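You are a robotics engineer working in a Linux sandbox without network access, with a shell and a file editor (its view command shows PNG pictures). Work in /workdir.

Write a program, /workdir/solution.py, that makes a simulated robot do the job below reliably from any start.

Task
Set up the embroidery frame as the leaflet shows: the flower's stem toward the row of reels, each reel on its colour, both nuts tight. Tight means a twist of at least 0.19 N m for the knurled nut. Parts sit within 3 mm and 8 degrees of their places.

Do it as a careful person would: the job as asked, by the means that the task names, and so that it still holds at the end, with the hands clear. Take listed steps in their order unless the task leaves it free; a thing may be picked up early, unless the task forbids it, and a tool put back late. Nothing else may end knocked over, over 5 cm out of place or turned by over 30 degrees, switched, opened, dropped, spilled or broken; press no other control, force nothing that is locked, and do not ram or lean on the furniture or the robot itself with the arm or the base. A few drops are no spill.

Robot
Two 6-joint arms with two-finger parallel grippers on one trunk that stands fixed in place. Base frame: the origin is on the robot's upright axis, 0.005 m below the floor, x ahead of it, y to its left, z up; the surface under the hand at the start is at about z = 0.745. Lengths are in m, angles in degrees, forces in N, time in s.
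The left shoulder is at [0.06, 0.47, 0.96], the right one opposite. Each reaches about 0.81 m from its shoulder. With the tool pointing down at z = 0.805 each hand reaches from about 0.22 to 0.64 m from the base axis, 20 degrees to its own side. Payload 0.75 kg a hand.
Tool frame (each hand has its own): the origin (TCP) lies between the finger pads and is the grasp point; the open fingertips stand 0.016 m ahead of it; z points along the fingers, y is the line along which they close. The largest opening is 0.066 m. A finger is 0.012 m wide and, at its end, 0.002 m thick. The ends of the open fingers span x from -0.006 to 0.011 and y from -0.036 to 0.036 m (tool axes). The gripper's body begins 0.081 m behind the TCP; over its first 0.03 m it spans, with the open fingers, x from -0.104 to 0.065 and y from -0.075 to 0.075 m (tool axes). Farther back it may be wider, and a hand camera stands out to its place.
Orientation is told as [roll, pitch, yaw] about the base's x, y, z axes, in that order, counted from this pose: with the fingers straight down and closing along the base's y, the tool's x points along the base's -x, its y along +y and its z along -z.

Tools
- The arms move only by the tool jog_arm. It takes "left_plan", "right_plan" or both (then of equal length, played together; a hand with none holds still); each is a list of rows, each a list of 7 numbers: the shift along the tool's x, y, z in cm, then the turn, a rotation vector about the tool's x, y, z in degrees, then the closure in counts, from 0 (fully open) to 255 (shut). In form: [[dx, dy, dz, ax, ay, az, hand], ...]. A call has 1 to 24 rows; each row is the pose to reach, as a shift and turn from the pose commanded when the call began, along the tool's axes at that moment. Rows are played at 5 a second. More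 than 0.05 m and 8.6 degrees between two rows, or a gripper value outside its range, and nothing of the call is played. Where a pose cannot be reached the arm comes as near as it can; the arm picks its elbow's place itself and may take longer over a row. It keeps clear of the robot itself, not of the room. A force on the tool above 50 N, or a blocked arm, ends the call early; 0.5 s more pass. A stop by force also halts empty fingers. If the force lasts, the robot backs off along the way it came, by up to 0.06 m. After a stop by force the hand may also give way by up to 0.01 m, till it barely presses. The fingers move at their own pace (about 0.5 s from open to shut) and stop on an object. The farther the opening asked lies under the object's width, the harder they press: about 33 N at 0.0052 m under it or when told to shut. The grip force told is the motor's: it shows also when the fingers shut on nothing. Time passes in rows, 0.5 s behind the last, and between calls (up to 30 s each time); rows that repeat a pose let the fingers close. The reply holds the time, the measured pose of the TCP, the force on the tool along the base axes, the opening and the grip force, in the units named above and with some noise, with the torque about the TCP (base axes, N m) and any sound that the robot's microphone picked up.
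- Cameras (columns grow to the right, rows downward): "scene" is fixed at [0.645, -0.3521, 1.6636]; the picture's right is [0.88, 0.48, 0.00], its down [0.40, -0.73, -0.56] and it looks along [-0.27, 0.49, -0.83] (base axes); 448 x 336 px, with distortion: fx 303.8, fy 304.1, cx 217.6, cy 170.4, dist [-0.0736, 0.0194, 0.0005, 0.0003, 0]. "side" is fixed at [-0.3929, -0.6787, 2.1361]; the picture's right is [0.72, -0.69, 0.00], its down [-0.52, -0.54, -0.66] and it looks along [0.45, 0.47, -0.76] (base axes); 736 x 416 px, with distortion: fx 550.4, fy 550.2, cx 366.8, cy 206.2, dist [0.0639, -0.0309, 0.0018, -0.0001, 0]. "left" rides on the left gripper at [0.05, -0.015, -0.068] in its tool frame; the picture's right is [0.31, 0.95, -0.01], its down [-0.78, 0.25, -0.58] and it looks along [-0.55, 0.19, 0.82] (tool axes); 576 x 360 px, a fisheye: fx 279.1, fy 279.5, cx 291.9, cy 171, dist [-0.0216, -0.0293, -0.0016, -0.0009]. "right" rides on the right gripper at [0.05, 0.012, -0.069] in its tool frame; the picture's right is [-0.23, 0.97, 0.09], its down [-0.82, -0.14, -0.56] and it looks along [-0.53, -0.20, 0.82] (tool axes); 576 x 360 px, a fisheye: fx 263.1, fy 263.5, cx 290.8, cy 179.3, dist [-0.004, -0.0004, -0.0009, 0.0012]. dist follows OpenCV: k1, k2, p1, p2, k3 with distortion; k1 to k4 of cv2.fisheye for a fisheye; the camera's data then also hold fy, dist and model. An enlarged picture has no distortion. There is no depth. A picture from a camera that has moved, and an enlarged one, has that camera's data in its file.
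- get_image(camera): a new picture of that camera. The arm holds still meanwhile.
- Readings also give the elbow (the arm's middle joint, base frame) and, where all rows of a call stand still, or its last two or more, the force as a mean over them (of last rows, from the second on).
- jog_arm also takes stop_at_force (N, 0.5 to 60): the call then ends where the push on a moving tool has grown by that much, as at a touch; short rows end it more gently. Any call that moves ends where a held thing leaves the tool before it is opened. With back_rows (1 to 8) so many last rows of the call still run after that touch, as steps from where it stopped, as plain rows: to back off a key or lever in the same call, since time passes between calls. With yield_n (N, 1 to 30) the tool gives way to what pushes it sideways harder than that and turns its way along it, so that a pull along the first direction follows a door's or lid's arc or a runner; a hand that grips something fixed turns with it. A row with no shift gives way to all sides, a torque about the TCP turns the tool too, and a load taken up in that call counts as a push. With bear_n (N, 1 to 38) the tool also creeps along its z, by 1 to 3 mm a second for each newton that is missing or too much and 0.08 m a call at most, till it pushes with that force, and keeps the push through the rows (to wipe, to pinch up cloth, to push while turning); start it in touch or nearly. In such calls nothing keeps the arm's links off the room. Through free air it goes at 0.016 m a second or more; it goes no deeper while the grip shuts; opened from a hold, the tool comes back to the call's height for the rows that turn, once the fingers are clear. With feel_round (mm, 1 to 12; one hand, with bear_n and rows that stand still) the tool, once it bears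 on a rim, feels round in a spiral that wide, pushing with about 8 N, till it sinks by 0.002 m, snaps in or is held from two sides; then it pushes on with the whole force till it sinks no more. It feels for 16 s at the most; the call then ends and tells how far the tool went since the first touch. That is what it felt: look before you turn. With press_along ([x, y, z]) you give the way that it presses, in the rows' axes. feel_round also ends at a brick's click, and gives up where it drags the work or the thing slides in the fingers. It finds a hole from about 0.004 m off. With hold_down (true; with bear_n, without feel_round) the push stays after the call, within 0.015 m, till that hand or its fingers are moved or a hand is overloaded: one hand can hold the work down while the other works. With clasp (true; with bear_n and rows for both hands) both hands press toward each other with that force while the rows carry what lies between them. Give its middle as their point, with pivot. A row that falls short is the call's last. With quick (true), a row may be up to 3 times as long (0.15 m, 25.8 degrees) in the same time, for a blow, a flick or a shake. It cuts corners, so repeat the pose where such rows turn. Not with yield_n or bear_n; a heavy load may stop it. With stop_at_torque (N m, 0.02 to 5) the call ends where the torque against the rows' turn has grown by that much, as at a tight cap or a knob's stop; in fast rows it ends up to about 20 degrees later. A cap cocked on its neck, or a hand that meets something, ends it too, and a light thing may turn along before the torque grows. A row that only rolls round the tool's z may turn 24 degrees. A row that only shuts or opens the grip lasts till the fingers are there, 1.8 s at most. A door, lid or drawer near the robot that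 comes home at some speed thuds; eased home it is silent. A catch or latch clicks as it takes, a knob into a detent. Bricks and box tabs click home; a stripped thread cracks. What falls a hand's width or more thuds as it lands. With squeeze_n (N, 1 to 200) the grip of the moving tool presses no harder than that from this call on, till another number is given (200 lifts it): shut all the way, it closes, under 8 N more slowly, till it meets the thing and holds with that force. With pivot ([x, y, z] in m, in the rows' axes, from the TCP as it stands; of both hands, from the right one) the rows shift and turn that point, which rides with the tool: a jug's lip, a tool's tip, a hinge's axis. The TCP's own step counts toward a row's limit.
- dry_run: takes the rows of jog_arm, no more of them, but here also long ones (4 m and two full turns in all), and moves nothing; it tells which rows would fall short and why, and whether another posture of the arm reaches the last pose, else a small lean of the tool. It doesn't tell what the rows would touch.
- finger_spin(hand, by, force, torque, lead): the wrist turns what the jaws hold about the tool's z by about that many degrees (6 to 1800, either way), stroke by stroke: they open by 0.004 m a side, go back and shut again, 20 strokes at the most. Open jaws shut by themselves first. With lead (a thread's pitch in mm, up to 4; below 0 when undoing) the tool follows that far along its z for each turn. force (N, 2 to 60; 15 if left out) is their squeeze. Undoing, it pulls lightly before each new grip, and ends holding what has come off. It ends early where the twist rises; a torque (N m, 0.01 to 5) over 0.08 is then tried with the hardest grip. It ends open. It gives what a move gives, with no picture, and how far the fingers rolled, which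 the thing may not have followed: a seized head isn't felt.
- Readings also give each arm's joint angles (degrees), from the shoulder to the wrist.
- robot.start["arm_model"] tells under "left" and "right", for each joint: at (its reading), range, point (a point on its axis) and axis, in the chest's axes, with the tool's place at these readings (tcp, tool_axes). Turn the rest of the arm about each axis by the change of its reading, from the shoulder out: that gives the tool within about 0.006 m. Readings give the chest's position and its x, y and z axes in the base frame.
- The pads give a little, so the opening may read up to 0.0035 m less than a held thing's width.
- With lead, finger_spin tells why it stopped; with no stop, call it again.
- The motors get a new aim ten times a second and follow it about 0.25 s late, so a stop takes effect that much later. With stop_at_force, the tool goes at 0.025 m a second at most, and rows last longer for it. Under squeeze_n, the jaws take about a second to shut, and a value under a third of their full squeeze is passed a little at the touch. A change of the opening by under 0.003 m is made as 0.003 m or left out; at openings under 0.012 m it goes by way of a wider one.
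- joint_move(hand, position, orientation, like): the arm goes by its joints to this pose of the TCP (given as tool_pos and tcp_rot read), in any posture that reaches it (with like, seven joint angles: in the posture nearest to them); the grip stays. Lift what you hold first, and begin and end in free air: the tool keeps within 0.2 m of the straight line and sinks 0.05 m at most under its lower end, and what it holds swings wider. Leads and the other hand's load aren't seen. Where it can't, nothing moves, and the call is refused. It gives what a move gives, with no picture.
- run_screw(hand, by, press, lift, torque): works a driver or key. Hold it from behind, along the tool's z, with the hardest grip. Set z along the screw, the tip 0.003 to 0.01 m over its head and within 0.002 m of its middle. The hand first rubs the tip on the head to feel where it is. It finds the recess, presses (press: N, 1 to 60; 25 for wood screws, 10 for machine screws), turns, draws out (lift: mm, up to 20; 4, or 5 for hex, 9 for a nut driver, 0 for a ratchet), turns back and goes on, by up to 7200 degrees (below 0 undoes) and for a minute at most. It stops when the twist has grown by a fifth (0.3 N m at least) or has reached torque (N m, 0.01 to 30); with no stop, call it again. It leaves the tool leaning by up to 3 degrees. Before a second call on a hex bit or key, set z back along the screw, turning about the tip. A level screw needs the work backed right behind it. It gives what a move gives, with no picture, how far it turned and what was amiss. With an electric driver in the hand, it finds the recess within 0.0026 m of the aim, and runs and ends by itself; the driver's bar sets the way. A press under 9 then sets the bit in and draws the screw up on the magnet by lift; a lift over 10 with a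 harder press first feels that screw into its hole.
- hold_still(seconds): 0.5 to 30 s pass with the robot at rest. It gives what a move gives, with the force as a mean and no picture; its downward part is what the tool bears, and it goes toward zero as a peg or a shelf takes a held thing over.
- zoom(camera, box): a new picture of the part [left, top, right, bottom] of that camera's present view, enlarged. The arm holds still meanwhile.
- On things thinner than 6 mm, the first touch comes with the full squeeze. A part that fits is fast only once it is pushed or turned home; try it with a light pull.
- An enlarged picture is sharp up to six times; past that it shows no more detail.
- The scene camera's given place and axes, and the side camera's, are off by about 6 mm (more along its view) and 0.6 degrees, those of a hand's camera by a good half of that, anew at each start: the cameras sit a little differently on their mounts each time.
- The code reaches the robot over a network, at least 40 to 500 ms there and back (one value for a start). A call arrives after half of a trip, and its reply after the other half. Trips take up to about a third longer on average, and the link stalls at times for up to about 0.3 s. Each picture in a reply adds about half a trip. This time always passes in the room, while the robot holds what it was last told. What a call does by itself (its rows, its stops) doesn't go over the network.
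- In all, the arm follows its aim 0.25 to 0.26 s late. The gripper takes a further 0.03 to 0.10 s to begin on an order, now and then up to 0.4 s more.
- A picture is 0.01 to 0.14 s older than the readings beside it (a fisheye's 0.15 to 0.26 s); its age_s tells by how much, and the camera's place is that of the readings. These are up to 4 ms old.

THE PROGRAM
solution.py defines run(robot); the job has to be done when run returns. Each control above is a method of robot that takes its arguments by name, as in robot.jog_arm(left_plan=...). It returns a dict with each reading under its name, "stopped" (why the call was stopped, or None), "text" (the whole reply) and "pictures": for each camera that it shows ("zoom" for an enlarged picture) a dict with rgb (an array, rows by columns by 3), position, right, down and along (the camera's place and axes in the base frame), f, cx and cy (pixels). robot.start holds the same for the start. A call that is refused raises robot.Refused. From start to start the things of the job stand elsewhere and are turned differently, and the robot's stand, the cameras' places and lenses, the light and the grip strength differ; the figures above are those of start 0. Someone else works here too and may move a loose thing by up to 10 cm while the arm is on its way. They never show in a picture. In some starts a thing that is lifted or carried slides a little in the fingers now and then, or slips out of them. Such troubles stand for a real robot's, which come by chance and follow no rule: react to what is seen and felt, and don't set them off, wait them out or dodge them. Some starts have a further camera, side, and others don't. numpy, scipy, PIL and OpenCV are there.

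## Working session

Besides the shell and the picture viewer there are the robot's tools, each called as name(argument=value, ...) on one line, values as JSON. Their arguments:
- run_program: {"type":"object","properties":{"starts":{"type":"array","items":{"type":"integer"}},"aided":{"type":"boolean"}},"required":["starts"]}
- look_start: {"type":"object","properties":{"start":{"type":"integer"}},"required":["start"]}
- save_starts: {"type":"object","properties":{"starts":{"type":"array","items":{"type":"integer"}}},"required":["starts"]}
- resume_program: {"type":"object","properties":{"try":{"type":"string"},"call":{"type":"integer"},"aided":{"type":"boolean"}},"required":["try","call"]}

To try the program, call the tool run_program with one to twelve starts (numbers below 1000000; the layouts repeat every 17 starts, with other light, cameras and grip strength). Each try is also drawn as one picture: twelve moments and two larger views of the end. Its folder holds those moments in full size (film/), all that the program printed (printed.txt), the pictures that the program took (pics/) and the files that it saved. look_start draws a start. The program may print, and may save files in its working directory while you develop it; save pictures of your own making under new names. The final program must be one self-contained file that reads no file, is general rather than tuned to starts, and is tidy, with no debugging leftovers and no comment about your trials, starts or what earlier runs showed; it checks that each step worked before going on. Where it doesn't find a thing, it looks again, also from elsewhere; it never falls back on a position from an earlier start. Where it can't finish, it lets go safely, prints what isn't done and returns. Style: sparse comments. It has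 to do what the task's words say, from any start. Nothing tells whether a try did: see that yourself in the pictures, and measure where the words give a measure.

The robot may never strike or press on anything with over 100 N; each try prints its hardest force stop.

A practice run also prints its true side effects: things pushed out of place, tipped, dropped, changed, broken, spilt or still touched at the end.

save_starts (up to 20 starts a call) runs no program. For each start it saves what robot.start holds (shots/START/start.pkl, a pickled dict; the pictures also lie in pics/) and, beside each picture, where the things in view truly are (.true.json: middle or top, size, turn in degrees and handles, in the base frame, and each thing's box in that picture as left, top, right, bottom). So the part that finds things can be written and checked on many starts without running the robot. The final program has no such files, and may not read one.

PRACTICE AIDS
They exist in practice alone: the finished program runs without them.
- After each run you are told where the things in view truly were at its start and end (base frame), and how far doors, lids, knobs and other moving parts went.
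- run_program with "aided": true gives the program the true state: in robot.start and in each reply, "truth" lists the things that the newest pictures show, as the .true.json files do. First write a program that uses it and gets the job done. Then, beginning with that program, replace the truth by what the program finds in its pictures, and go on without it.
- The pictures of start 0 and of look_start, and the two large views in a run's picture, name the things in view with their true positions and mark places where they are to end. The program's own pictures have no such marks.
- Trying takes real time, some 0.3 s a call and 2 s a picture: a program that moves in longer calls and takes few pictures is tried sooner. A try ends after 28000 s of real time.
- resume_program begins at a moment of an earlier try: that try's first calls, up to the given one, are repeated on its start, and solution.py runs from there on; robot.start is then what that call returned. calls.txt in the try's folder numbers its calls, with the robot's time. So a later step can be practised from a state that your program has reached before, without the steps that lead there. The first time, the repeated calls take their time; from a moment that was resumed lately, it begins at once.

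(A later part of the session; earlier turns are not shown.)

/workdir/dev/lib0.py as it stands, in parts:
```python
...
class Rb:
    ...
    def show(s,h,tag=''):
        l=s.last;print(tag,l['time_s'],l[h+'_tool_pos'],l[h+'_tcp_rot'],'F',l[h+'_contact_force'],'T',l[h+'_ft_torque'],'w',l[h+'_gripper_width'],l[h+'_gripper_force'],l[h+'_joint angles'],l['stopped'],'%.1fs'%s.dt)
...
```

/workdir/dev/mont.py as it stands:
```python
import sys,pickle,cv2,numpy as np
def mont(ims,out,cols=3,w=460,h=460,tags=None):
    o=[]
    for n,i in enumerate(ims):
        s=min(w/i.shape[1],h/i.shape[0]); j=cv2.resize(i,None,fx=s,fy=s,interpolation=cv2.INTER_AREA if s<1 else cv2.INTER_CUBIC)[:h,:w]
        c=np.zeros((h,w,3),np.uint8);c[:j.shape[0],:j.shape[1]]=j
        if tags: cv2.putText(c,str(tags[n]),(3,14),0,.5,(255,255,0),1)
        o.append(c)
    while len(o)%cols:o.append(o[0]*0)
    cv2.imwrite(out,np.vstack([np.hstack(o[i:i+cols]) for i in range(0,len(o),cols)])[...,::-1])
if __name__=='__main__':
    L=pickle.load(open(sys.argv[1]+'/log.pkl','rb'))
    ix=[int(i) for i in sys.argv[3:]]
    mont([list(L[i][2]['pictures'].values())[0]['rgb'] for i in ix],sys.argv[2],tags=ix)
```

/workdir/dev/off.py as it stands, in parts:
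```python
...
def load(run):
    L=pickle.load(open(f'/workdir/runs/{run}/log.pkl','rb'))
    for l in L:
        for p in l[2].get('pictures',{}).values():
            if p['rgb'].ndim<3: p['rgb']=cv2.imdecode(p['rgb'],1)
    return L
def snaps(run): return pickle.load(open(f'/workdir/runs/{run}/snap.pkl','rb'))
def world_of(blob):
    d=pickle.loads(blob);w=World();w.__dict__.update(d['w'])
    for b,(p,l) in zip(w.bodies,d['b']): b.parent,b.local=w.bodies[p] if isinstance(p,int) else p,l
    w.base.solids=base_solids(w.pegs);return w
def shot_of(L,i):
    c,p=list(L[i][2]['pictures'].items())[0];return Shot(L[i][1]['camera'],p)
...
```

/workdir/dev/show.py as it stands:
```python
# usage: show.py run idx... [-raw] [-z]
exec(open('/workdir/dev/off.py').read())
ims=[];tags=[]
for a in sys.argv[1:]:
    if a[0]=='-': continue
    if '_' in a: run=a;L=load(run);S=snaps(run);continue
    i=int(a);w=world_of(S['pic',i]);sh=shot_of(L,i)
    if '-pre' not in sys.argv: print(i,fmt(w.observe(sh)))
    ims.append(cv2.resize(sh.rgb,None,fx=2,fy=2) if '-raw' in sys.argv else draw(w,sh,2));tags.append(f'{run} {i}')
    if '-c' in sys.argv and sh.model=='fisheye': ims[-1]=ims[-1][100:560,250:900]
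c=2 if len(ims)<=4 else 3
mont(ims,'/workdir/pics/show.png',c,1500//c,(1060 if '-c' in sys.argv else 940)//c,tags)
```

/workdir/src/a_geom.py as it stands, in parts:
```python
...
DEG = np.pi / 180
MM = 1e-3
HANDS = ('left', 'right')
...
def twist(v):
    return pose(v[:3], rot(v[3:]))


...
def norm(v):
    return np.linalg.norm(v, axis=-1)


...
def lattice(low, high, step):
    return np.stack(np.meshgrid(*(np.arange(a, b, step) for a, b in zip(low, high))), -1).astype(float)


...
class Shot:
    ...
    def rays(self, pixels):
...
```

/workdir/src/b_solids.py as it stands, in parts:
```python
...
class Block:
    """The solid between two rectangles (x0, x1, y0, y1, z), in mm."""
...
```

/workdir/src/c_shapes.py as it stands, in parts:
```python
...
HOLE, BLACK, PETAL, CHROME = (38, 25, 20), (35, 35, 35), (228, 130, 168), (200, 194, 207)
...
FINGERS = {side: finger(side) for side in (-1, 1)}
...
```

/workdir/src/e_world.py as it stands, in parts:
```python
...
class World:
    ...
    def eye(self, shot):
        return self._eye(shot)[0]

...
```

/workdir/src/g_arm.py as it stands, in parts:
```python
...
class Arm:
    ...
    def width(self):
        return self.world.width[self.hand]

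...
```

```bash
cd /workdir && export OMP_NUM_THREADS=1 OPENBLAS_NUM_THREADS=1 && awk -F'[][ ]' '$2>=277 && $2<=323' runs/021_start116/dbg.txt | grep -v TEXT | cut -c1-200; python3 dev/show.py 021_start116 239 244 263 266
```

```text
[277 505s]   anchor side True
[277 505s]   see side z base:0.70/252 cush:0.46/14 pink:0.85/25 gree:0.60/24 yell:0.82/28 post:0.66/24 post:0.65/24
[277 505s]   found leaflet 
[278 505s]   anchor scene True
[278 505s]   see scene z base:0.78/171 cush:0.49/11 pink:0.88/23 gree:0.79/19 yell:0.80/24 post:0.74/25 post:0.78/24
[279 512s]     moved left 20 miss [-0.7 -1.6 -1.9  0.1 -0.1  0.1] F [-6.7, 10.1, -8.2]
[280 512s]   anchor left True
[280 512s]   see left  base:0.78/248 cush:0.38/21 pink:0.51/20 gree:0.55/17 yell:0.58/19 post:0.65/22 post:0.67/23 left:0.80/56
[280 512s]   found ring ring err [ 0.   1.8 -0.8] tilt 0.0/0 yaw 39.0/39.0
[280 512s]   found hoop hoop err [ 0.8  0.6 -0.7] tilt 0.0/0 yaw -63.4/-63.0
[281 518s]     moved left 12 miss [-1.  -0.1 -0.7  0.  -0.2 -0.1] F [5.9, -9.8, 2.7]
[282 518s]   anchor left True
[282 518s]   see left  base:0.76/305 ring:0.74/17 hoop:0.00/25 cush:0.44/29 pink:0.60/23 gree:0.56/22 yell:0.71/30 post:0.58/23 post:0.63/27 left:0.90/52
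[282 518s]   found cradle cradle err [-1.   1.  -0.3] tilt 0.0/0 yaw 88.3/-92.0
[283 525s]     moved left 20 miss [-0.3 -0.4  0.1  0.1  0.1 -0.1] F [-8.2, 7.9, -3.8]
[284 525s]   anchor left True
[284 525s]   see left  base:0.76/275 ring:0.86/106 hoop:0.73/136 cush:0.41/29 pink:0.62/23 gree:0.55/24 yell:0.20/4 post:0.59/29 post:0.70/28 left:0.90/52
[284 525s]   found nut nut err [ 1.   1.5 -1.1] tilt 0.0/0
[285 529s]     moved left 10 miss [-0.1  1.1 -0.   0.1 -0.   0. ] F [7.6, -6.1, 2.0]
[286 529s]   see left  base:0.62/258 crad:0.80/217 ring:0.81/67 hoop:0.62/106 cush:0.24/8 pink:0.52/21 gree:0.39/20 yell:0.64/22 post:0.62/26 post:0.64/23 left:0.91/50
[286 529s]   found nut nut err [210.8 190.2  -1.2] tilt 0.0/0
[287 534s]     moved left 12 miss [-0.4 -0.3 -0.1  0.1  0.2 -0. ] F [-14.9, 4.0, -5.2]
[288 534s]   see left  base:0.73/53 ring:0.81/188 left:0.84/55
[290 540s]     moved left 24 miss [-0.1 -0.8  0.1  0.  -0.   0.1] F [7.4, 1.0, 4.5]
[291 546s]     moved right 22 miss [ 5.7  2.1  0.7  0.4  0.4 -0.3] F [-5.3, -12.6, -4.3]
[292 546s]   anchor right True
[292 546s]   see right  base:0.63/265 crad:0.79/16 ring:0.60/103 hoop:0.74/146 cush:0.33/17 pink:0.74/26 gree:0.69/23 yell:0.74/27 post:0.42/22 post:0.62/26 nut:0.49/17 righ:0.90/46
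[293 549s]     moved right 8 miss [0.1 1.1 3.  0.5 0.1 0.5] F [-1.7, -7.1, 0.8]
[294 549s]   anchor right True
[294 549s]   see right  base:0.69/271 crad:0.78/5 ring:0.69/125 hoop:0.76/145 cush:0.35/21 pink:0.75/29 gree:0.56/27 yell:0.58/9 post:0.46/21 post:0.52/19 nut:0.36/18 righ:0.92/46
[295 554s]     moved right 12 miss [ 0.1  0.3  0.2 -0.2  0.5  0.1] F [-2.7, -2.1, 2.5]
[296 554s]   anchor right True
[296 554s]   see right  base:0.75/269 crad:0.67/87 ring:0.70/128 hoop:0.73/46 cush:0.57/26 pink:0.61/37 gree:0.63/29 yell:0.79/28 post:0.44/24 post:0.65/32 nut:0.01/2 righ:0.96/46
[297 558s]     moved right 16 miss [ 0.3 -1.3 -2.3 -0.1  0.1  0.3] F [7.9, 9.1, 1.7]
[298 558s]   see right  base:0.66/159 crad:0.48/35 hoop:0.73/147 cush:0.19/13 pink:0.83/27 gree:0.66/22 yell:0.70/17 post:0.65/5 post:0.41/23 nut:0.54/21 nut:0.29/17 righ:0.96/42
[299 563s]     moved right 10 miss [-0.2  1.  -3.  -0.1  0.5 -0. ] F [-16.3, -7.8, -7.5]
[300 563s]   see right  base:0.53/65 hoop:0.71/127 cush:0.16/2 post:0.58/24 righ:0.81/46
[300 563s] surveyed scale 1.045 ['left', 'right', 'scene', 'side']
[300 563s] === MARK advance cradle
[300 563s] carry cradle left cost 1.4 tilt -9 True [0.439, 0.168, 0.816]
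[301 569s]     moved right 21 miss [-0.1  2.2 -5.  -0.3  0.6 -0.5] F [8.9, -1.3, 5.3]
[302 573s]     moved left 17 miss [-1.1  0.2 -0.3  0.3  0.2  0.3] F [1.9, 0.6, 5.0]
[303 575s]   grip left 20.4 -> 20.6 0.0
[304 575s]   see left  base:0.46/2 crad:0.62/69 ring:0.77/49 left:0.03/60
[305 577s]     moved left 2 miss [-0.1  0.8 -0.1  0.  -0.  -0.1] F [-5.0, -1.4, 4.9]
[306 578s]     moved left 4 miss [ 2.4 -0.4  5.8  0.  -0.7 -0.5] F [-9.1, 0.1, 25.1]
[306 578s]     nudge [-2.7  0.3 -6.7  0.   0.8  0.5]
[307 580s]     moved left 1 miss [ 2.9 -0.3  6.6  0.1 -0.7 -0.4] F [-7.0, -1.5, 36.7]
[307 580s]     nudge [-2.9  0.2 -6.5  0.   0.8  0.5]
[308 581s]     moved left 1 miss [ 3.  -0.1  6.4 -0.  -0.8 -0.4] F [-10.5, -2.6, 45.7]
[308 581s]     nudge [-3.   0.1 -6.3  0.2  0.8  0.4]
[309 582s] STOPPED jog_arm stopped in row 2 (left hand): the force on the tool passed its limit at 51 N (the readings are from after the stop)
[309 582s] TROUBLE the left arm was stopped in row 2 (left hand): the force on the tool passed its limit at 51 N (the readings are from after the stop); the commanded pose is now the measured one
[310 584s]     moved left 8 miss [-0.5 -0.1 -1.8 -0.3  0.3 -0.1] F [0.5, 0.4, -6.6]
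[312 589s]     moved left 15 miss [ 2.2 -0.6 -8.1  1.   2.3 -0.1] F [9.4, -1.4, 0.4]
[313 591s]   grip left 66.0 -> 65.5 0.1
[314 591s]   see left  base:0.67/106 crad:0.16/313 ring:0.84/170 yell:0.00/7 post:0.68/24 left:0.95/50
[314 591s]   found cradle cradle err [-0.   1.1 -0.3] tilt 0.0/0 yaw 88.2/-92.0
[314 591s] === MARK advance cradle
[314 591s] carry cradle left cost 1.4 tilt -9 True [0.439, 0.168, 0.817]
[315 598s]     moved left 21 miss [-2.1 -0.3 -2.5 -0.   0.6  0.7] F [2.5, 0.4, 4.2]
[316 599s]   grip left 20.4 -> 20.6 0.1
[317 599s]   see left  crad:0.67/61 ring:0.81/45 left:0.05/60
[318 601s]     moved left 2 miss [-0.6 -1.1 -1.5 -0.2  0.2 -0.1] F [-6.2, 0.5, 4.9]
[319 603s]     moved left 4 miss [ 3.4  0.8  5.5  0.2 -0.5 -0.1] F [-10.9, -2.1, 26.3]
[319 603s]     nudge [-3.6 -0.8 -6.4 -0.2  0.5  0.1]
[320 604s]     moved left 1 miss [ 4.   0.7  6.5  0.2 -1.1 -0.2] F [-12.5, -0.1, 34.9]
[320 604s]     nudge [-4.2 -0.8 -6.4 -0.2  0.6  0.2]
[321 605s]     moved left 1 miss [ 4.5  0.9  6.3 -0.1 -1.3 -0. ] F [-10.9, 0.3, 44.2]
[321 605s]     nudge [-4.4 -0.9 -6.3 -0.4  0.7  0.3]
[322 606s] STOPPED jog_arm stopped in row 2 (left hand): the force on the tool passed its limit at 50 N (the readings are from after the stop)
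[322 606s] TROUBLE the left arm was stopped in row 2 (left hand): the force on the tool passed its limit at 50 N (the readings are from after the stop); the commanded pose is now the measured one
[322 606s] SURVEY
[323 608s]     moved left 8 miss [ 1.2  0.8 -2.7 -0.1  0.4  0.1] F [-0.4, -0.5, -7.5]
239 base:0.25/4 cradle:0.69/82 ring:0.77/60 left:0.95/54
244 cradle:0.31/22 ring:0.00/3 left:0.84/19
263 cradle:0.85/22 ring:0.00/7 left:0.93/17
266 base:0.75/69 cradle:0.94/4 ring:0.91/160 cushion:0.68/3 left:0.97/17
```

View /workdir/pics/show.png

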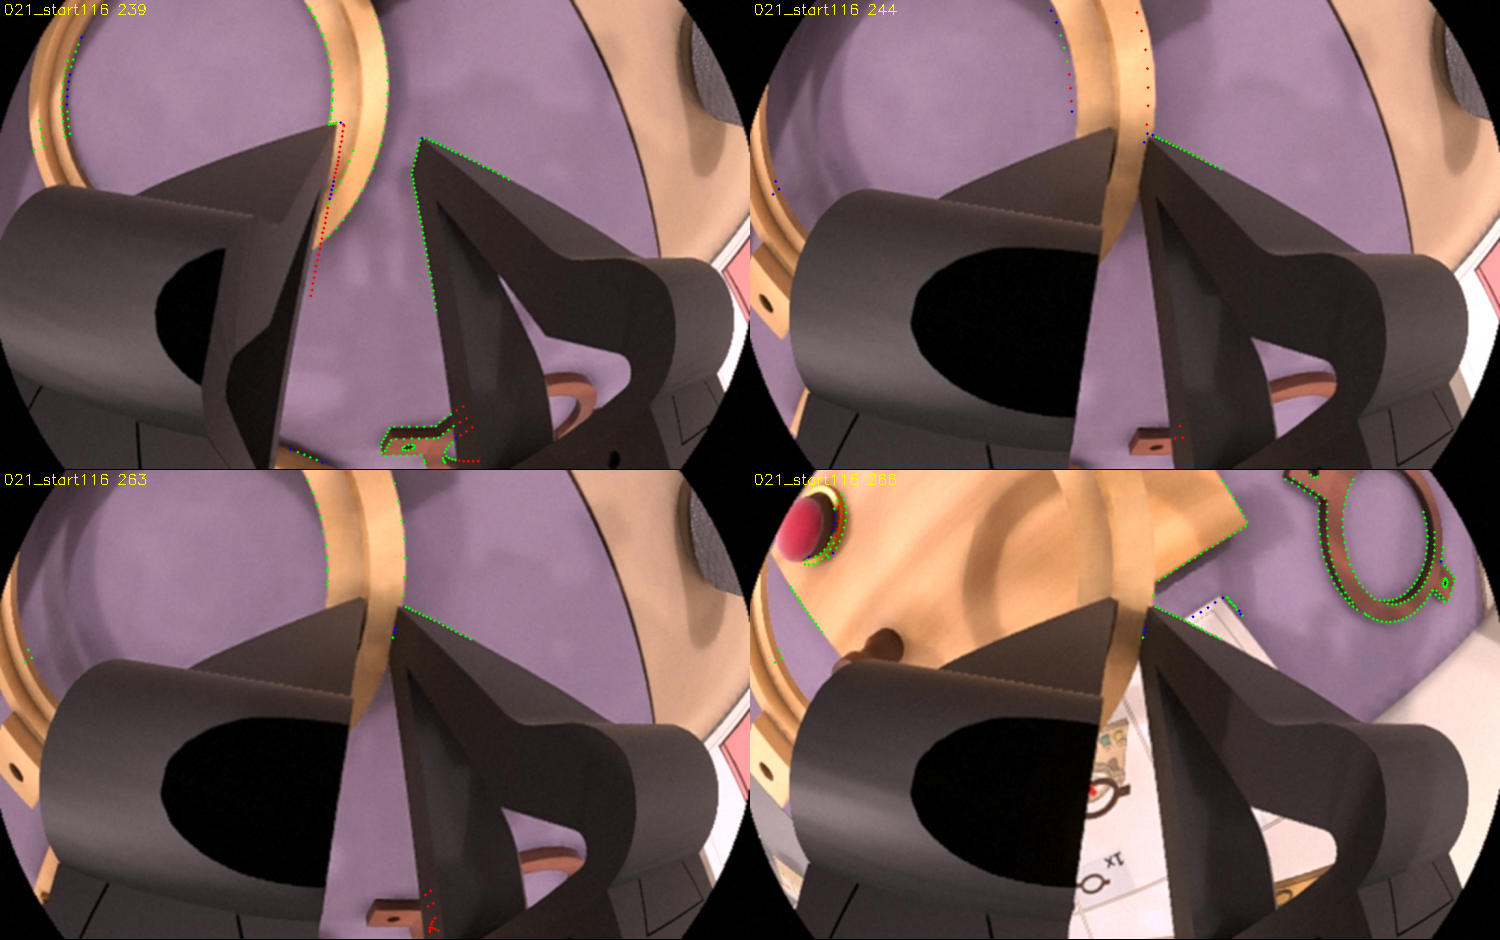

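```bash
cd /workdir && export OMP_NUM_THREADS=1 OPENBLAS_NUM_THREADS=1 && cat > dev/mounts.py <<'EOF'
exec(open('/workdir/dev/off.py').read())
import os
np.set_printoptions(precision=1)
for run in sorted(os.listdir('/workdir/runs')):
    if not run.startswith(tuple(sys.argv[1:])): continue
    S=snaps(run);ks=sorted(i for k,i in S if k=='mark');w=world_of(S['mark',ks[min(7,len(ks)-1)]])
    for h in HANDS:
        M=w.mount[h];print(run,h[0],M[:3,3]/MM,M[:3,2].round(2).tolist(),'err',w.x[w.cameras[h]][:3]/MM,'pads',w.x[w.pads[h,-1]][:3]/MM,w.x[w.pads[h,1]][:3]/MM)
EOF
python3 dev/mounts.py 020 021 018; cat > /tmp/t.py <<'EOF'
exec(open('/workdir/dev/off.py').read())
np.set_printoptions(precision=1)
S=snaps('021_start116')
for k,i in S:
    if k=='pic' and (i<30 or 235<i<320):
        w=world_of(S[k,i]);h='left';print(i,w.width[h],w.x[w.cameras[h]]/([MM]*3+[DEG]*3),w.x[w.pads[h,-1]][:3]/MM,w.x[w.pads[h,1]][:3]/MM,round(w.table,4),round(w.scale,3))
EOF
python3 /tmp/t.py
```

```text
018_start11 l [ 46.1 -15.  -70. ] [-0.53, 0.2, 0.83] err [1.6 2.7 1.6] pads [ 0.3 -0.1  0.2] [-0.3  0.1 -0.3]
018_start11 r [ 51.1  14.2 -72.5] [-0.56, -0.11, 0.82] err [ 0.5 -1.1 -2.6] pads [ 0.   0.4 -0.1] [ 0.2  0.  -0.1]
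018_start13 l [ 51.2 -18.3 -74.2] [-0.6, 0.14, 0.79] err [ 2.6 -3.4 -1. ] pads [-0.2  0.3  0.1] [-0.   0.  -0.3]
018_start13 r [ 47.3   9.3 -67.7] [-0.61, -0.22, 0.76] err [ 3.1  1.7 -0.2] pads [0.1 0.1 0.2] [ 0.3 -0.1 -0.1]
018_start14 l [ 53.2 -15.3 -73.1] [-0.64, 0.15, 0.75] err [ 1.5 -2.4 11.1] pads [0.2 2.1 1.2] [-0.3 -0.2 -0.8]
018_start14 r [ 51.4  18.5 -71.9] [-0.5, -0.18, 0.85] err [ 1.4  0.8 -1.3] pads [-0.3  0.5 -0. ] [-0.   0.1 -0.2]
018_start15 l [ 55.  -11.5 -70. ] [-0.52, 0.2, 0.83] err [-0.9 -0.6  0.3] pads [-0.2  0.1  0.2] [-0.1 -0.4  0. ]
018_start15 r [ 50.5  11.9 -70.3] [-0.52, -0.1, 0.85] err [ 1.5 -3.1  0.2] pads [-0.1  0.3 -0.1] [ 0.   0.1 -0.2]
018_start16 l [ 51.4 -16.2 -71.5] [-0.54, 0.13, 0.83] err [ 4.1 -2.  -1.2] pads [ 0.   0.3 -0.1] [-0.1 -0.1 -0.1]
018_start16 r [ 49.3   6.9 -69.5] [-0.62, -0.14, 0.77] err [2.3 1.1 1.5] pads [-0.   0.2  0.1] [ 0.2 -0.1 -0. ]
018_start2 l [ 49.6 -12.7 -73. ] [-0.55, 0.11, 0.83] err [ 3.2 -0.3 -1.2] pads [-0.1  0.4  0.1] [-0.3  0.1  0. ]
018_start2 r [ 56.8  14.3 -72.3] [-0.58, -0.13, 0.8] err [ 3.9 -0.7  1.1] pads [0.5 0.1 1.1] [ 0.5  2.3 -2.9]
018_start4 l [ 52.4 -13.9 -69.1] [-0.65, 0.1, 0.76] err [ 3.5  1.3 -3.6] pads [0.1 0.1 0.1] [-0.  -0.3  0.1]
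018_start4 r [ 54.7  11.9 -71.2] [-0.6, -0.13, 0.79] err [ 0.3 -3.2  1.3] pads [-0.   0.4 -0.1] [ 0.4 -0.1 -0.5]
018_start5 l [ 56.  -13.7 -72.7] [-0.52, 0.16, 0.84] err [ 0.  -1.9 -2.4] pads [-0.   0.4  0.2] [-0.  0. -0.]
018_start5 r [ 52.9   9.9 -67.5] [-0.51, -0.2, 0.84] err [-0.6 -1.4  3. ] pads [-0.   0.4 -0. ] [ 0.2 -0.1 -0.1]
018_start6 l [ 54.1 -10.8 -72.1] [-0.57, 0.21, 0.8] err [-1.  -1.4  3.9] pads [-0.   0.2  0.1] [-0.1 -0.1  0. ]
018_start6 r [ 51.8  16.5 -70.9] [-0.62, -0.13, 0.77] err [-3.4  0.3 -4.3] pads [-0.3  0.2 -0.2] [-0.1 -0.  -0.1]
018_start7 l [ 46.9 -14.4 -72.8] [-0.5, 0.17, 0.85] err [ 3.1 -1.7 -8.6] pads [-0.1 -0.   0.2] [-0.1 -0.3 -0.1]
018_start7 r [ 44.7  10.4 -67.6] [-0.57, -0.14, 0.81] err [ 1.1 -1.5 -1.2] pads [-0.1  0.3 -0. ] [ 0.1  0.1 -0.2]
018_start8 l [ 57.1 -13.5 -74.9] [-0.57, 0.16, 0.81] err [1.6 0.7 0.9] pads [-0.1  0.2  0.2] [-0.2 -0.2  0.1]
018_start8 r [ 49.7  18.7 -73.3] [-0.6, -0.18, 0.78] err [ 1.1 -3.4 -5.8] pads [0.1 0.2 0.5] [-0.3  2.6 -1.1]
018_start9 l [ 45.5 -15.2 -71.7] [-0.49, 0.18, 0.85] err [ 2.1  1.  -1.4] pads [0.3 0.4 0.2] [ 0.1 -0.2 -0. ]
018_start9 r [ 48.2   7.9 -71.8] [-0.65, -0.13, 0.75] err [-0.5  3.9 -3.9] pads [-0.   0.   0.3] [0.3 0.4 0. ]
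020_start1 l [ 43.1 -16.7 -69.3] [-0.6, 0.11, 0.79] err [ 1.8 -0.1 -2.5] pads [-0.1  0.2  0.2] [-0.1 -0.2  0.1]
020_start1 r [ 47.7  15.5 -73. ] [-0.61, -0.13, 0.79] err [-0.5 -1.2 -1.2] pads [-0.2  0.2  0.1] [ 0.  -0.2 -0.1]
020_start13 l [ 51.2 -18.3 -74.2] [-0.6, 0.14, 0.79] err [ 2.4 -3.4 -0.9] pads [-0.3  0.2  0.1] [-0.1 -0.1 -0.2]
020_start13 r [ 47.3   9.3 -67.7] [-0.61, -0.22, 0.76] err [ 3.2  1.9 -0.1] pads [-0.1  0.2 -0. ] [ 0.1 -0.1 -0.2]
020_start14 l [ 53.2 -15.3 -73.1] [-0.64, 0.15, 0.75] err [ 1.6 -2.9 11.8] pads [ 0.   0.3 -0.2] [-0.2 -0.1 -0.1]
020_start14 r [ 51.4  18.5 -71.9] [-0.5, -0.18, 0.85] err [ 1.2  0.8 -1.3] pads [-0.3  0.4 -0. ] [-0.   0.  -0.2]
020_start15 l [ 55.  -11.5 -70. ] [-0.52, 0.2, 0.83] err [-0.8 -0.9  0.5] pads [-0.1  0.2  0.3] [-0.1 -0.4  0.2]
020_start15 r [ 50.5  11.9 -70.3] [-0.52, -0.1, 0.85] err [ 1.2 -3.1  0.3] pads [-0.1  0.1 -0.2] [ 0.1 -0.2 -0.2]
020_start16 l [ 51.4 -16.2 -71.5] [-0.54, 0.13, 0.83] err [ 4.1 -1.8 -1. ] pads [-0.2  0.4 -0.1] [-0.3 -0.1 -0.1]
020_start16 r [ 49.3   6.9 -69.5] [-0.62, -0.14, 0.77] err [2.3 1.1 1.5] pads [-0.   0.3  0. ] [ 0.2 -0.1 -0.1]
020_start2 l [ 49.6 -12.7 -73. ] [-0.55, 0.11, 0.83] err [ 2.9 -0.4 -1.4] pads [-0.1  0.1  0. ] [-0.2 -0.2 -0.1]
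020_start2 r [ 56.8  14.3 -72.3] [-0.58, -0.13, 0.8] err [ 3.9  0.4 -0.3] pads [-0.1  0.2  0.2] [ 0.3 -0.2 -0.2]
020_start3 l [ 46.5 -16.  -71.4] [-0.58, 0.22, 0.78] err [-0.7 -1.9 -1.2] pads [-0.2  0.1  0.1] [-0.1 -0.  -0.2]
020_start3 r [ 53.2  16.2 -72.7] [-0.58, -0.2, 0.79] err [-0.7  2.7 -3.5] pads [ 0.1  0.2 -0.2] [-0.1  0.   0.4]
020_start4 l [ 52.4 -13.9 -69.1] [-0.65, 0.1, 0.76] err [ 3.6  1.4 -3.6] pads [0.1 0.2 0. ] [-0.  -0.3  0.1]
020_start4 r [ 54.7  11.9 -71.2] [-0.6, -0.13, 0.79] err [ 0.5 -3.1  1. ] pads [-0.   0.6 -0.3] [ 0.3  0.1 -0.5]
020_start8 l [ 57.1 -13.5 -74.9] [-0.57, 0.16, 0.81] err [1.7 0.7 0.9] pads [-0.1  0.3  0.1] [-0.2 -0.1  0.1]
020_start8 r [ 49.7  18.7 -73.3] [-0.6, -0.18, 0.78] err [ 1.6 -3.  -6.3] pads [0.  0.5 0. ] [ 0.3  0.1 -0.2]
020_start9 l [ 45.5 -15.2 -71.7] [-0.49, 0.18, 0.85] err [ 2.4  0.9 -1.6] pads [-0.   0.2  0.4] [-0.1 -0.2  0.2]
020_start9 r [ 48.2   7.9 -71.8] [-0.65, -0.13, 0.75] err [-0.5  3.7 -3.1] pads [ 0.1  0.3 -0.1] [ 0.3  0.  -0.1]
021_start102 l [ 53.4 -19.6 -71.1] [-0.53, 0.17, 0.83] err [-0.8 -1.  -1.6] pads [-0.   0.4  0.1] [-0. -0.  0.]
021_start102 r [ 44.   18.4 -67.8] [-0.57, -0.16, 0.81] err [ 1.  -0.6 -0.1] pads [-0.2  0.3  0. ] [-0.1 -0.1 -0.3]
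021_start103 l [ 48.9 -15.8 -75.3] [-0.53, 0.21, 0.82] err [ 0.4 -1.4  4.6] pads [ 0.1 -2.3 -2.4] [0.1 0.5 2. ]
021_start103 r [ 48.3  15.6 -70.1] [-0.55, -0.21, 0.81] err [-0.7  0.7 -0.5] pads [-0.2  0.3  0.2] [-0.   0.2  0.1]
021_start104 l [ 53.6 -20.  -74.9] [-0.55, 0.08, 0.83] err [ 2.6  1.7 -6.9] pads [-0.1  0.2  0.1] [-0.1 -0.1 -0.2]
021_start104 r [ 51.7  11.6 -67.4] [-0.52, -0.1, 0.85] err [ 2.9 -5.  -0.2] pads [-0.3  0.2 -0.2] [-0.3 -0.   0. ]
021_start105 l [ 46.9 -19.6 -74.6] [-0.56, 0.15, 0.81] err [ 2.3  0.6 -3.5] pads [-0.3  0.3  0.3] [-0.2  0.1 -0.2]
021_start105 r [ 49.3  11.2 -73.1] [-0.58, -0.2, 0.79] err [2.2 2.1 2.7] pads [-0.   0.4 -0.2] [ 0.2  0.1 -0.3]
021_start106 l [ 46.3 -18.4 -73.7] [-0.6, 0.18, 0.78] err [ 2.7  2.1 -1.6] pads [-0.   0.1  0.3] [-0.1 -0.2  0.2]
021_start106 r [ 53.9  15.1 -73.2] [-0.53, -0.2, 0.82] err [-1.9  2.1  1.5] pads [-0.   0.5 -0. ] [0.1 0.1 0. ]
021_start108 l [ 49.  -10.6 -72.1] [-0.53, 0.18, 0.83] err [-6.1 -1.7  2.6] pads [ 0.4 -2.5 -2.8] [0.3 0.1 1.6]
021_start108 r [ 49.4  11.9 -69. ] [-0.58, -0.15, 0.8] err [-2.3 -4.6 -8.5] pads [ 0.5 -0.2  1.1] [-0.   2.7 -2.5]
021_start110 l [ 46.2 -12.9 -71.6] [-0.58, 0.21, 0.79] err [ 0.3 -1.1  3.2] pads [-0.   0.4  0.1] [-0.1 -0.2  0. ]
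021_start110 r [ 50.5  14.4 -73. ] [-0.58, -0.12, 0.81] err [2.2 0.8 0.6] pads [ 0.1  0.3 -0. ] [ 0.2 -0.   0.1]
021_start111 l [ 54.3 -14.8 -71. ] [-0.64, 0.19, 0.75] err [ 1.8  2.7 -5.8] pads [-0.   0.1  0.2] [-0.  -0.2  0.1]
021_start111 r [ 52.    9.5 -67.9] [-0.63, -0.11, 0.77] err [ 0.7 -0.6 -4.3] pads [ 0.   0.4 -0.1] [ 0.2  0.2 -0.1]
021_start112 l [ 45.7 -13.9 -69.5] [-0.59, 0.22, 0.78] err [ 4.3 -2.4  4.5] pads [-0.1  0.1 -0. ] [-0.3  0.  -0. ]
021_start112 r [ 46.4   6.5 -68.8] [-0.51, -0.19, 0.84] err [-3.4 -1.   0.5] pads [-0.1  0.3  0.1] [ 0.1 -0.1  0.2]
021_start114 l [ 48.9  -9.2 -72.6] [-0.63, 0.19, 0.75] err [-3.4 -2.5 -1.6] pads [ 0.3 -1.8 -2.6] [0.3 0.8 1.8]
021_start114 r [ 49.4   8.1 -71.5] [-0.59, -0.2, 0.78] err [ 0.4 -1.6  1.7] pads [-0.1  0.3  0.4] [ 0.1 -0.2  0.2]
021_start116 l [ 47.4 -18.5 -73.8] [-0.61, 0.16, 0.77] err [ 4.   0.9 10.8] pads [0.1 1.6 0.7] [-0.3 -0.2 -0.2]
021_start116 r [ 51.2   9.5 -72.4] [-0.58, -0.11, 0.81] err [ 3.3  2.1 -1.1] pads [-0.4  0.4  0.1] [-0.1  0.1 -0.1]
021_start118 l [ 48.6 -17.3 -69.4] [-0.53, 0.08, 0.84] err [-1.1 -0.3  7.4] pads [-0.2  0.4  0.1] [-0.1  0.  -0.2]
021_start118 r [ 49.9  14.8 -67.7] [-0.55, -0.2, 0.81] err [-1.2 -1.  -1.8] pads [-0.2  0.3 -0.2] [-0.   0.1 -0.2]
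6 0.066 [0. 0. 0. 0. 0. 0.] [0. 0. 0.] [0. 0. 0.] 0.743 1.0
7 0.066 [0. 0. 0. 0. 0. 0.] [0. 0. 0.] [0. 0. 0.] 0.7427 1.052
9 0.066 [0. 0. 0. 0. 0. 0.] [0. 0. 0.] [0. 0. 0.] 0.7391 1.051
11 0.066 [ 3.1  2.   7.5  0.1  0.1 -0.2] [0.3 0.  0.2] [-0.2 -0.1 -0.2] 0.7431 1.05
13 0.066 [ 2.9  1.9  7.9  0.1  0.2 -0.2] [0.2 0.2 0.2] [-0.2 -0.2 -0.3] 0.7425 1.05
15 0.066 [ 3.1  1.7  8.2  0.   0.2 -0.2] [0.2 0.3 0.2] [-0.1 -0.2 -0.4] 0.743 1.049
17 0.066 [ 3.2  1.6  8.6  0.   0.2 -0.2] [0.1 0.5 0.3] [-0.2 -0.2 -0.4] 0.7436 1.047
21 0.066 [ 3.3  1.6  8.6  0.   0.2 -0.2] [0.1 0.6 0.3] [-0.1 -0.1 -0.4] 0.7442 1.048
23 0.066 [ 3.4  1.6  8.6  0.   0.2 -0.2] [0.1 0.6 0.3] [-0.1 -0.1 -0.5] 0.7444 1.048
25 0.066 [ 3.4  1.6  8.6  0.   0.2 -0.2] [0.1 0.6 0.3] [-0.2 -0.1 -0.4] 0.7445 1.048
27 0.066 [ 3.4  1.6  8.6  0.   0.2 -0.2] [0.1 0.6 0.3] [-0.2 -0.1 -0.4] 0.7442 1.047
29 0.066 [ 3.4  1.6  8.6  0.   0.2 -0.2] [0.1 0.6 0.3] [-0.1 -0.1 -0.5] 0.7445 1.047
239 0.0207 [ 4.   0.9 10.8 -0.   0.   0. ] [0.1 1.6 0.7] [-0.3 -0.2 -0.2] 0.7446 1.044
244 0.0071 [ 4.   0.9 10.8 -0.   0.   0. ] [0.1 1.6 0.8] [-0.3 -0.2 -0.2] 0.7446 1.044
251 0.066 [ 4.   0.9 10.8 -0.   0.1  0. ] [0.1 1.6 0.8] [-0.3 -0.2 -0.2] 0.7446 1.044
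254 0.0204 [ 4.   0.9 10.8 -0.   0.1  0. ] [0.1 1.6 0.8] [-0.3 -0.2 -0.2] 0.7446 1.043
263 0.0071 [ 4.   0.9 10.8 -0.   0.1  0. ] [0.1 1.6 0.8] [-0.3 -0.2 -0.3] 0.7446 1.043
266 0.0071 [ 3.9  0.9 10.8 -0.   0.1  0. ] [0.1 1.5 0.8] [-0.3 -0.3 -0.2] 0.7445 1.043
273 0.0192 [ 3.9  0.9 10.8 -0.   0.1  0. ] [0.1 1.6 0.8] [-0.3 -0.3 -0.2] 0.7446 1.043
277 0.0655 [ 3.9  0.9 10.8 -0.   0.1  0. ] [0.1 1.5 0.9] [-0.3 -0.3 -0.3] 0.7445 1.043
278 0.0655 [ 3.9  0.9 10.8 -0.   0.1  0. ] [0.1 1.5 0.9] [-0.3 -0.3 -0.3] 0.742 1.046
280 0.0655 [ 3.9  0.9 10.8 -0.   0.1  0. ] [0.1 1.5 0.9] [-0.3 -0.3 -0.3] 0.7417 1.046
282 0.0655 [ 6.5 -1.2 19.7  0.   0.2 -0.1] [0.2 1.3 0.8] [-0.4 -0.1 -0.5] 0.739 1.046
284 0.0655 [ 7.5 -2.4 20.2  0.1 -0.1  0.2] [-0.5  1.1  0.2] [ 0.4  0.1 -0.1] 0.7362 1.045
286 0.0655 [ 7.3 -2.3 19.7  0.2 -0.1  0.3] [-0.3  0.9  0.2] [0.5 0.1 0. ] 0.734 1.045
288 0.0655 [ 7.2 -2.2 19.2  0.2 -0.1  0.2] [-0.3  0.6  0.1] [0.5 0.1 0. ] 0.7341 1.047
292 0.0655 [ 7.1 -2.4 18.9  0.1 -0.2  0.2] [-0.1  0.2  0.1] [ 0.6 -0.   0.2] 0.7343 1.045
294 0.0655 [ 7.  -2.4 18.8  0.1 -0.2  0.2] [-0.1  0.2  0. ] [ 0.6 -0.   0.2] 0.7355 1.045
296 0.0655 [ 7.  -2.3 18.7  0.1 -0.2  0.2] [-0.1  0.1  0. ] [ 0.6 -0.   0.2] 0.7372 1.044
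298 0.0655 [ 7.  -2.3 18.6  0.1 -0.2  0.2] [-0.1  0.1 -0. ] [ 0.6 -0.   0.2] 0.7387 1.044
300 0.0655 [ 7.  -2.3 18.5  0.1 -0.2  0.2] [-0.1  0.1 -0. ] [0.6 0.  0.2] 0.7388 1.045
304 0.0206 [ 7.  -2.3 18.5  0.1 -0.2  0.2] [-0.1  0.1 -0. ] [0.6 0.  0.2] 0.7389 1.045
314 0.0655 [ 6.9 -2.3 18.4  0.1 -0.2  0.2] [-0.1 -0.  -0. ] [ 0.6 -0.   0.2] 0.7396 1.044
317 0.0206 [ 6.9 -2.2 18.3  0.1 -0.2  0.2] [-0.1 -0.1 -0.1] [0.6 0.  0.2] 0.7398 1.044
```

```bash
cd /workdir && export OMP_NUM_THREADS=1 OPENBLAS_NUM_THREADS=1 && cat > dev/fing.py <<'EOF'
# collect hand pictures with the camera's pose in the tool frame
exec(open('/workdir/dev/off.py').read())
import os
D=[]
for run in sorted(os.listdir('/workdir/runs')):
    if not run.startswith(('020','021')): continue
    L=load(run);S=snaps(run);ks=sorted(i for k,i in S if k=='mark');w0=world_of(S['mark',ks[min(6,len(ks)-1)]]);seen={}
    for (k,i),blob in S.items():
        if k!='pic': continue
        sh=shot_of(L,i)
        if sh.model!='fisheye': continue
        wd=pickle.loads(blob)['w']['width'][sh.camera];key=(sh.camera,round(wd/.005))
        seen[key]=seen.get(key,0)+1
        if seen[key]>(4 if wd>.06 else 2): continue
        D.append(dict(run=run,i=i,hand=sh.camera,width=wd,pic=list(L[i][2]['pictures'].values())[0],cam=w0.mount[sh.camera]@twist(w0.x[w0.cameras[sh.camera]]),mount=w0.mount[sh.camera]))
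pickle.dump(D,open('/tmp/fing.pkl','wb'));print(len(D))
ims=[];tags=[]
for run,h in (('021_start116','left'),('021_start108','right'),('021_start110','left'),('021_start104','left')):
    for wd in (.007,.019,.066):
        d=min((d for d in D if d['run']==run and d['hand']==h),key=lambda d:abs(d['width']-wd))
        ims.append((255*(d['pic']['rgb']/255)**.6).astype(np.uint8));tags.append(f"{run[9:]} {d['width']/MM:.0f} {(d['cam'][:3,3]/MM).round()}")
mont(ims,'/workdir/pics/show.png',3,500,313,tags)
EOF
python3 dev/fing.py
```

```text
695
```

View /workdir/pics/show.png

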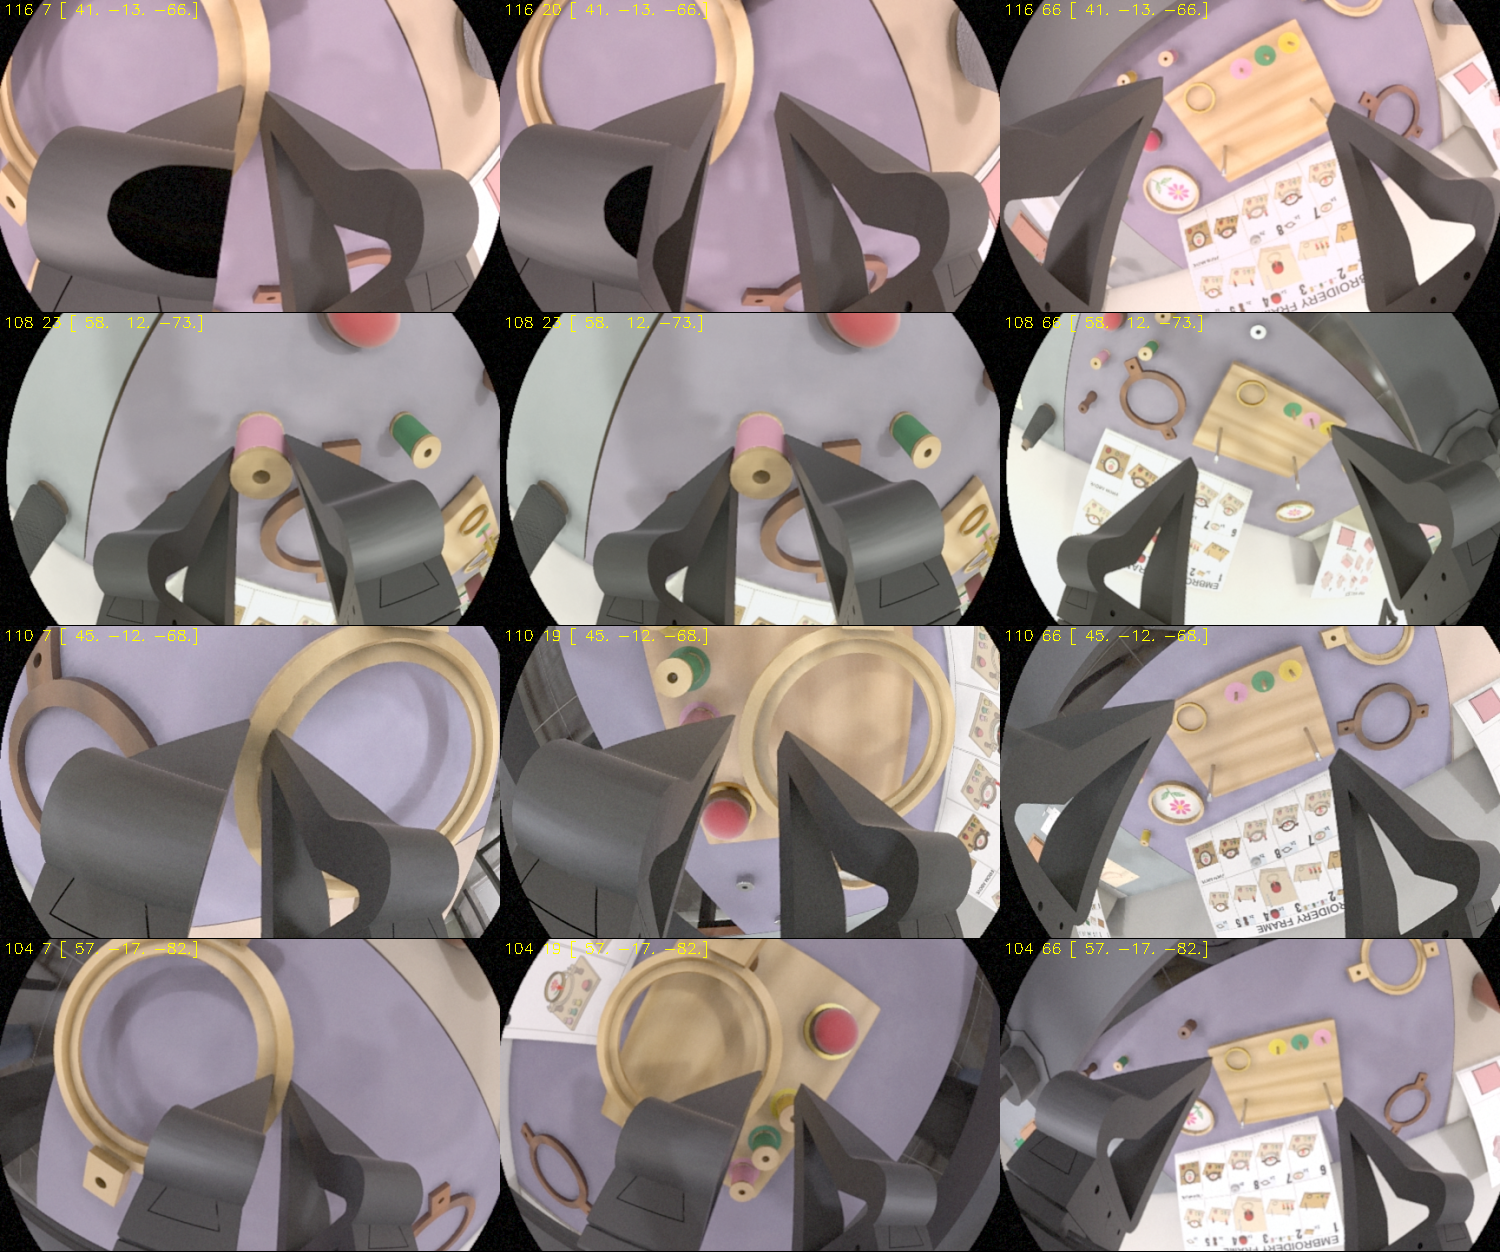

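```bash
cd /workdir && export OMP_NUM_THREADS=1 OPENBLAS_NUM_THREADS=1 && cat > dev/fing2.py <<'EOF'
exec(open('/workdir/dev/off.py').read())
from scipy import ndimage
D=pickle.load(open('/tmp/fing.pkl','rb'));rng=np.random.default_rng(0)
E=[];R=[];Y=[];W=[]
for d in D:
    sh=Shot(d['hand'],d['pic']);s=sh.soft;v=s.mean(-1);sat=(s.max(-1)-s.min(-1))/(v+10)
    px=lattice([0,0],sh.size,1);ok=(norm(px-sh.size/2)<265)&(px[...,1]>70)&(px[...,1]<320)
    dark=(v<75)&(sat<.35);bg=(v>105)|((sat>.5)&(v>55))
    lab,n=ndimage.label(~ndimage.binary_opening(dark,iterations=2));main=lab==np.bincount(lab[lab>0]).argmax()
    dist=np.minimum(ndimage.distance_transform_edt(main)+ndimage.distance_transform_edt(~main),60)
    p=(ok&((dark&~main)|(bg&main)))/(dist+4)*(1+2*(np.abs(px[...,0]-290)<110));k=rng.choice(p.size,450,p=(p/p.sum()).ravel())
    r=sh.rays(px.reshape(-1,2)[k])@d['cam'][:3,:3].T
    R.append(r);E.append(np.tile(d['cam'][:3,3],(len(k),1)));Y.append(dark.ravel()[k]);W.append(np.full(len(k),d['width']))
E,R,Y,W=map(np.concatenate,(E,R,Y,W))
EE=np.float32(np.concatenate([E*[1,s,1]-np.outer(W/2,[0,1,0]) for s in (1,-1)])).T.copy();RR=np.float32(np.concatenate([R*[1,s,1] for s in (1,-1)])).T.copy()
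def hits(lo,hi):
    b=Block(lo,hi,BLACK);N=np.float32(b.normals);sl=N@RR+np.float32(1e-12);t=(np.float32(b.offsets)[:,None]-N@EE)/sl
    en=np.where(sl<0,t,-np.inf).max(0);le=np.where(sl>0,t,np.inf).min(0)
    return ((en<le)&(le>0)).reshape(2,-1).any(0)
# stack of sections (x0,x1,y0,y1,z)
S=np.array([[-1.6,8.5,.17,1.83,15.7],[-14.3,15.3,3.65,18.1,-20],[-14,19,5,25,-36],[-14,27,6,30,-42],[-14,32,7,32,-52],[-14,28,7,36,-66]],float)
H=[hits(S[i+1],S[i]) for i in range(len(S)-1)]
old=np.any([hits(*[(c[0,0],c[1,0],c[0,1],c[2,1],c[0,2]) for c in b.corners.reshape(2,4,3)/MM]) for b in FINGERS[1]],0)
cost=lambda H:(np.any(H,0)!=Y).mean()
print('old',(old!=Y).mean(),'init',cost(H));best=cost(H);t0=time.time()
for step in (3,2,2,1.5,1,1,1,.5,.5,.5,.25,.25):
    for i in range(2,len(S)):
        for dv in list(np.eye(5)[1:])+[np.array([0,1,0,0,1.]),np.array([0,1,0,0,-1.]),np.array([0,.6,0,0,-1.])]:
            for sg in (1,-1):
                while True:
                    T=S.copy();T[i]+=sg*step*dv
                    if (np.diff(T[:,4])>-.5).any(): break
                    G=list(H)
                    for j in (i-1,i):
                        if j<len(H): G[j]=hits(T[j+1],T[j])
                    c=cost(G)
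                    if c<best-1e-5: best,S,H=c,T,G
                    else: break
    print(step,best,time.time()-t0,flush=True)
print(S)
EOF
timeout 560 python3 dev/fing2.py
```

```text
old 0.15169624300559553 init 0.11709032773780975
3 0.10327418065547563 2.1985785961151123
2 0.09636131095123901 4.336536407470703
2 0.09566107114308553 6.30118989944458
1.5 0.09544684252597922 8.144585609436035
1 0.09453237410071942 10.249001264572144
1 0.09453237410071942 12.035561800003052
1 0.09453237410071942 13.838449001312256
0.5 0.09407513988808953 16.20808982849121
0.5 0.09385131894484412 18.52712106704712
0.5 0.09377777777777778 20.715306997299194
0.25 0.09364668265387689 23.007367610931396
0.25 0.09362749800159872 25.230454921722412
[[ -1.6    8.5    0.17   1.83  15.7 ]
 [-14.3   15.3    3.65  18.1  -20.  ]
 [-14.    19.15   4.    27.75 -41.25]
 [-14.    24.75   4.5   27.   -43.25]
 [-14.    27.45   6.    27.25 -49.25]
 [-14.    16.    10.25  27.   -70.  ]]
```

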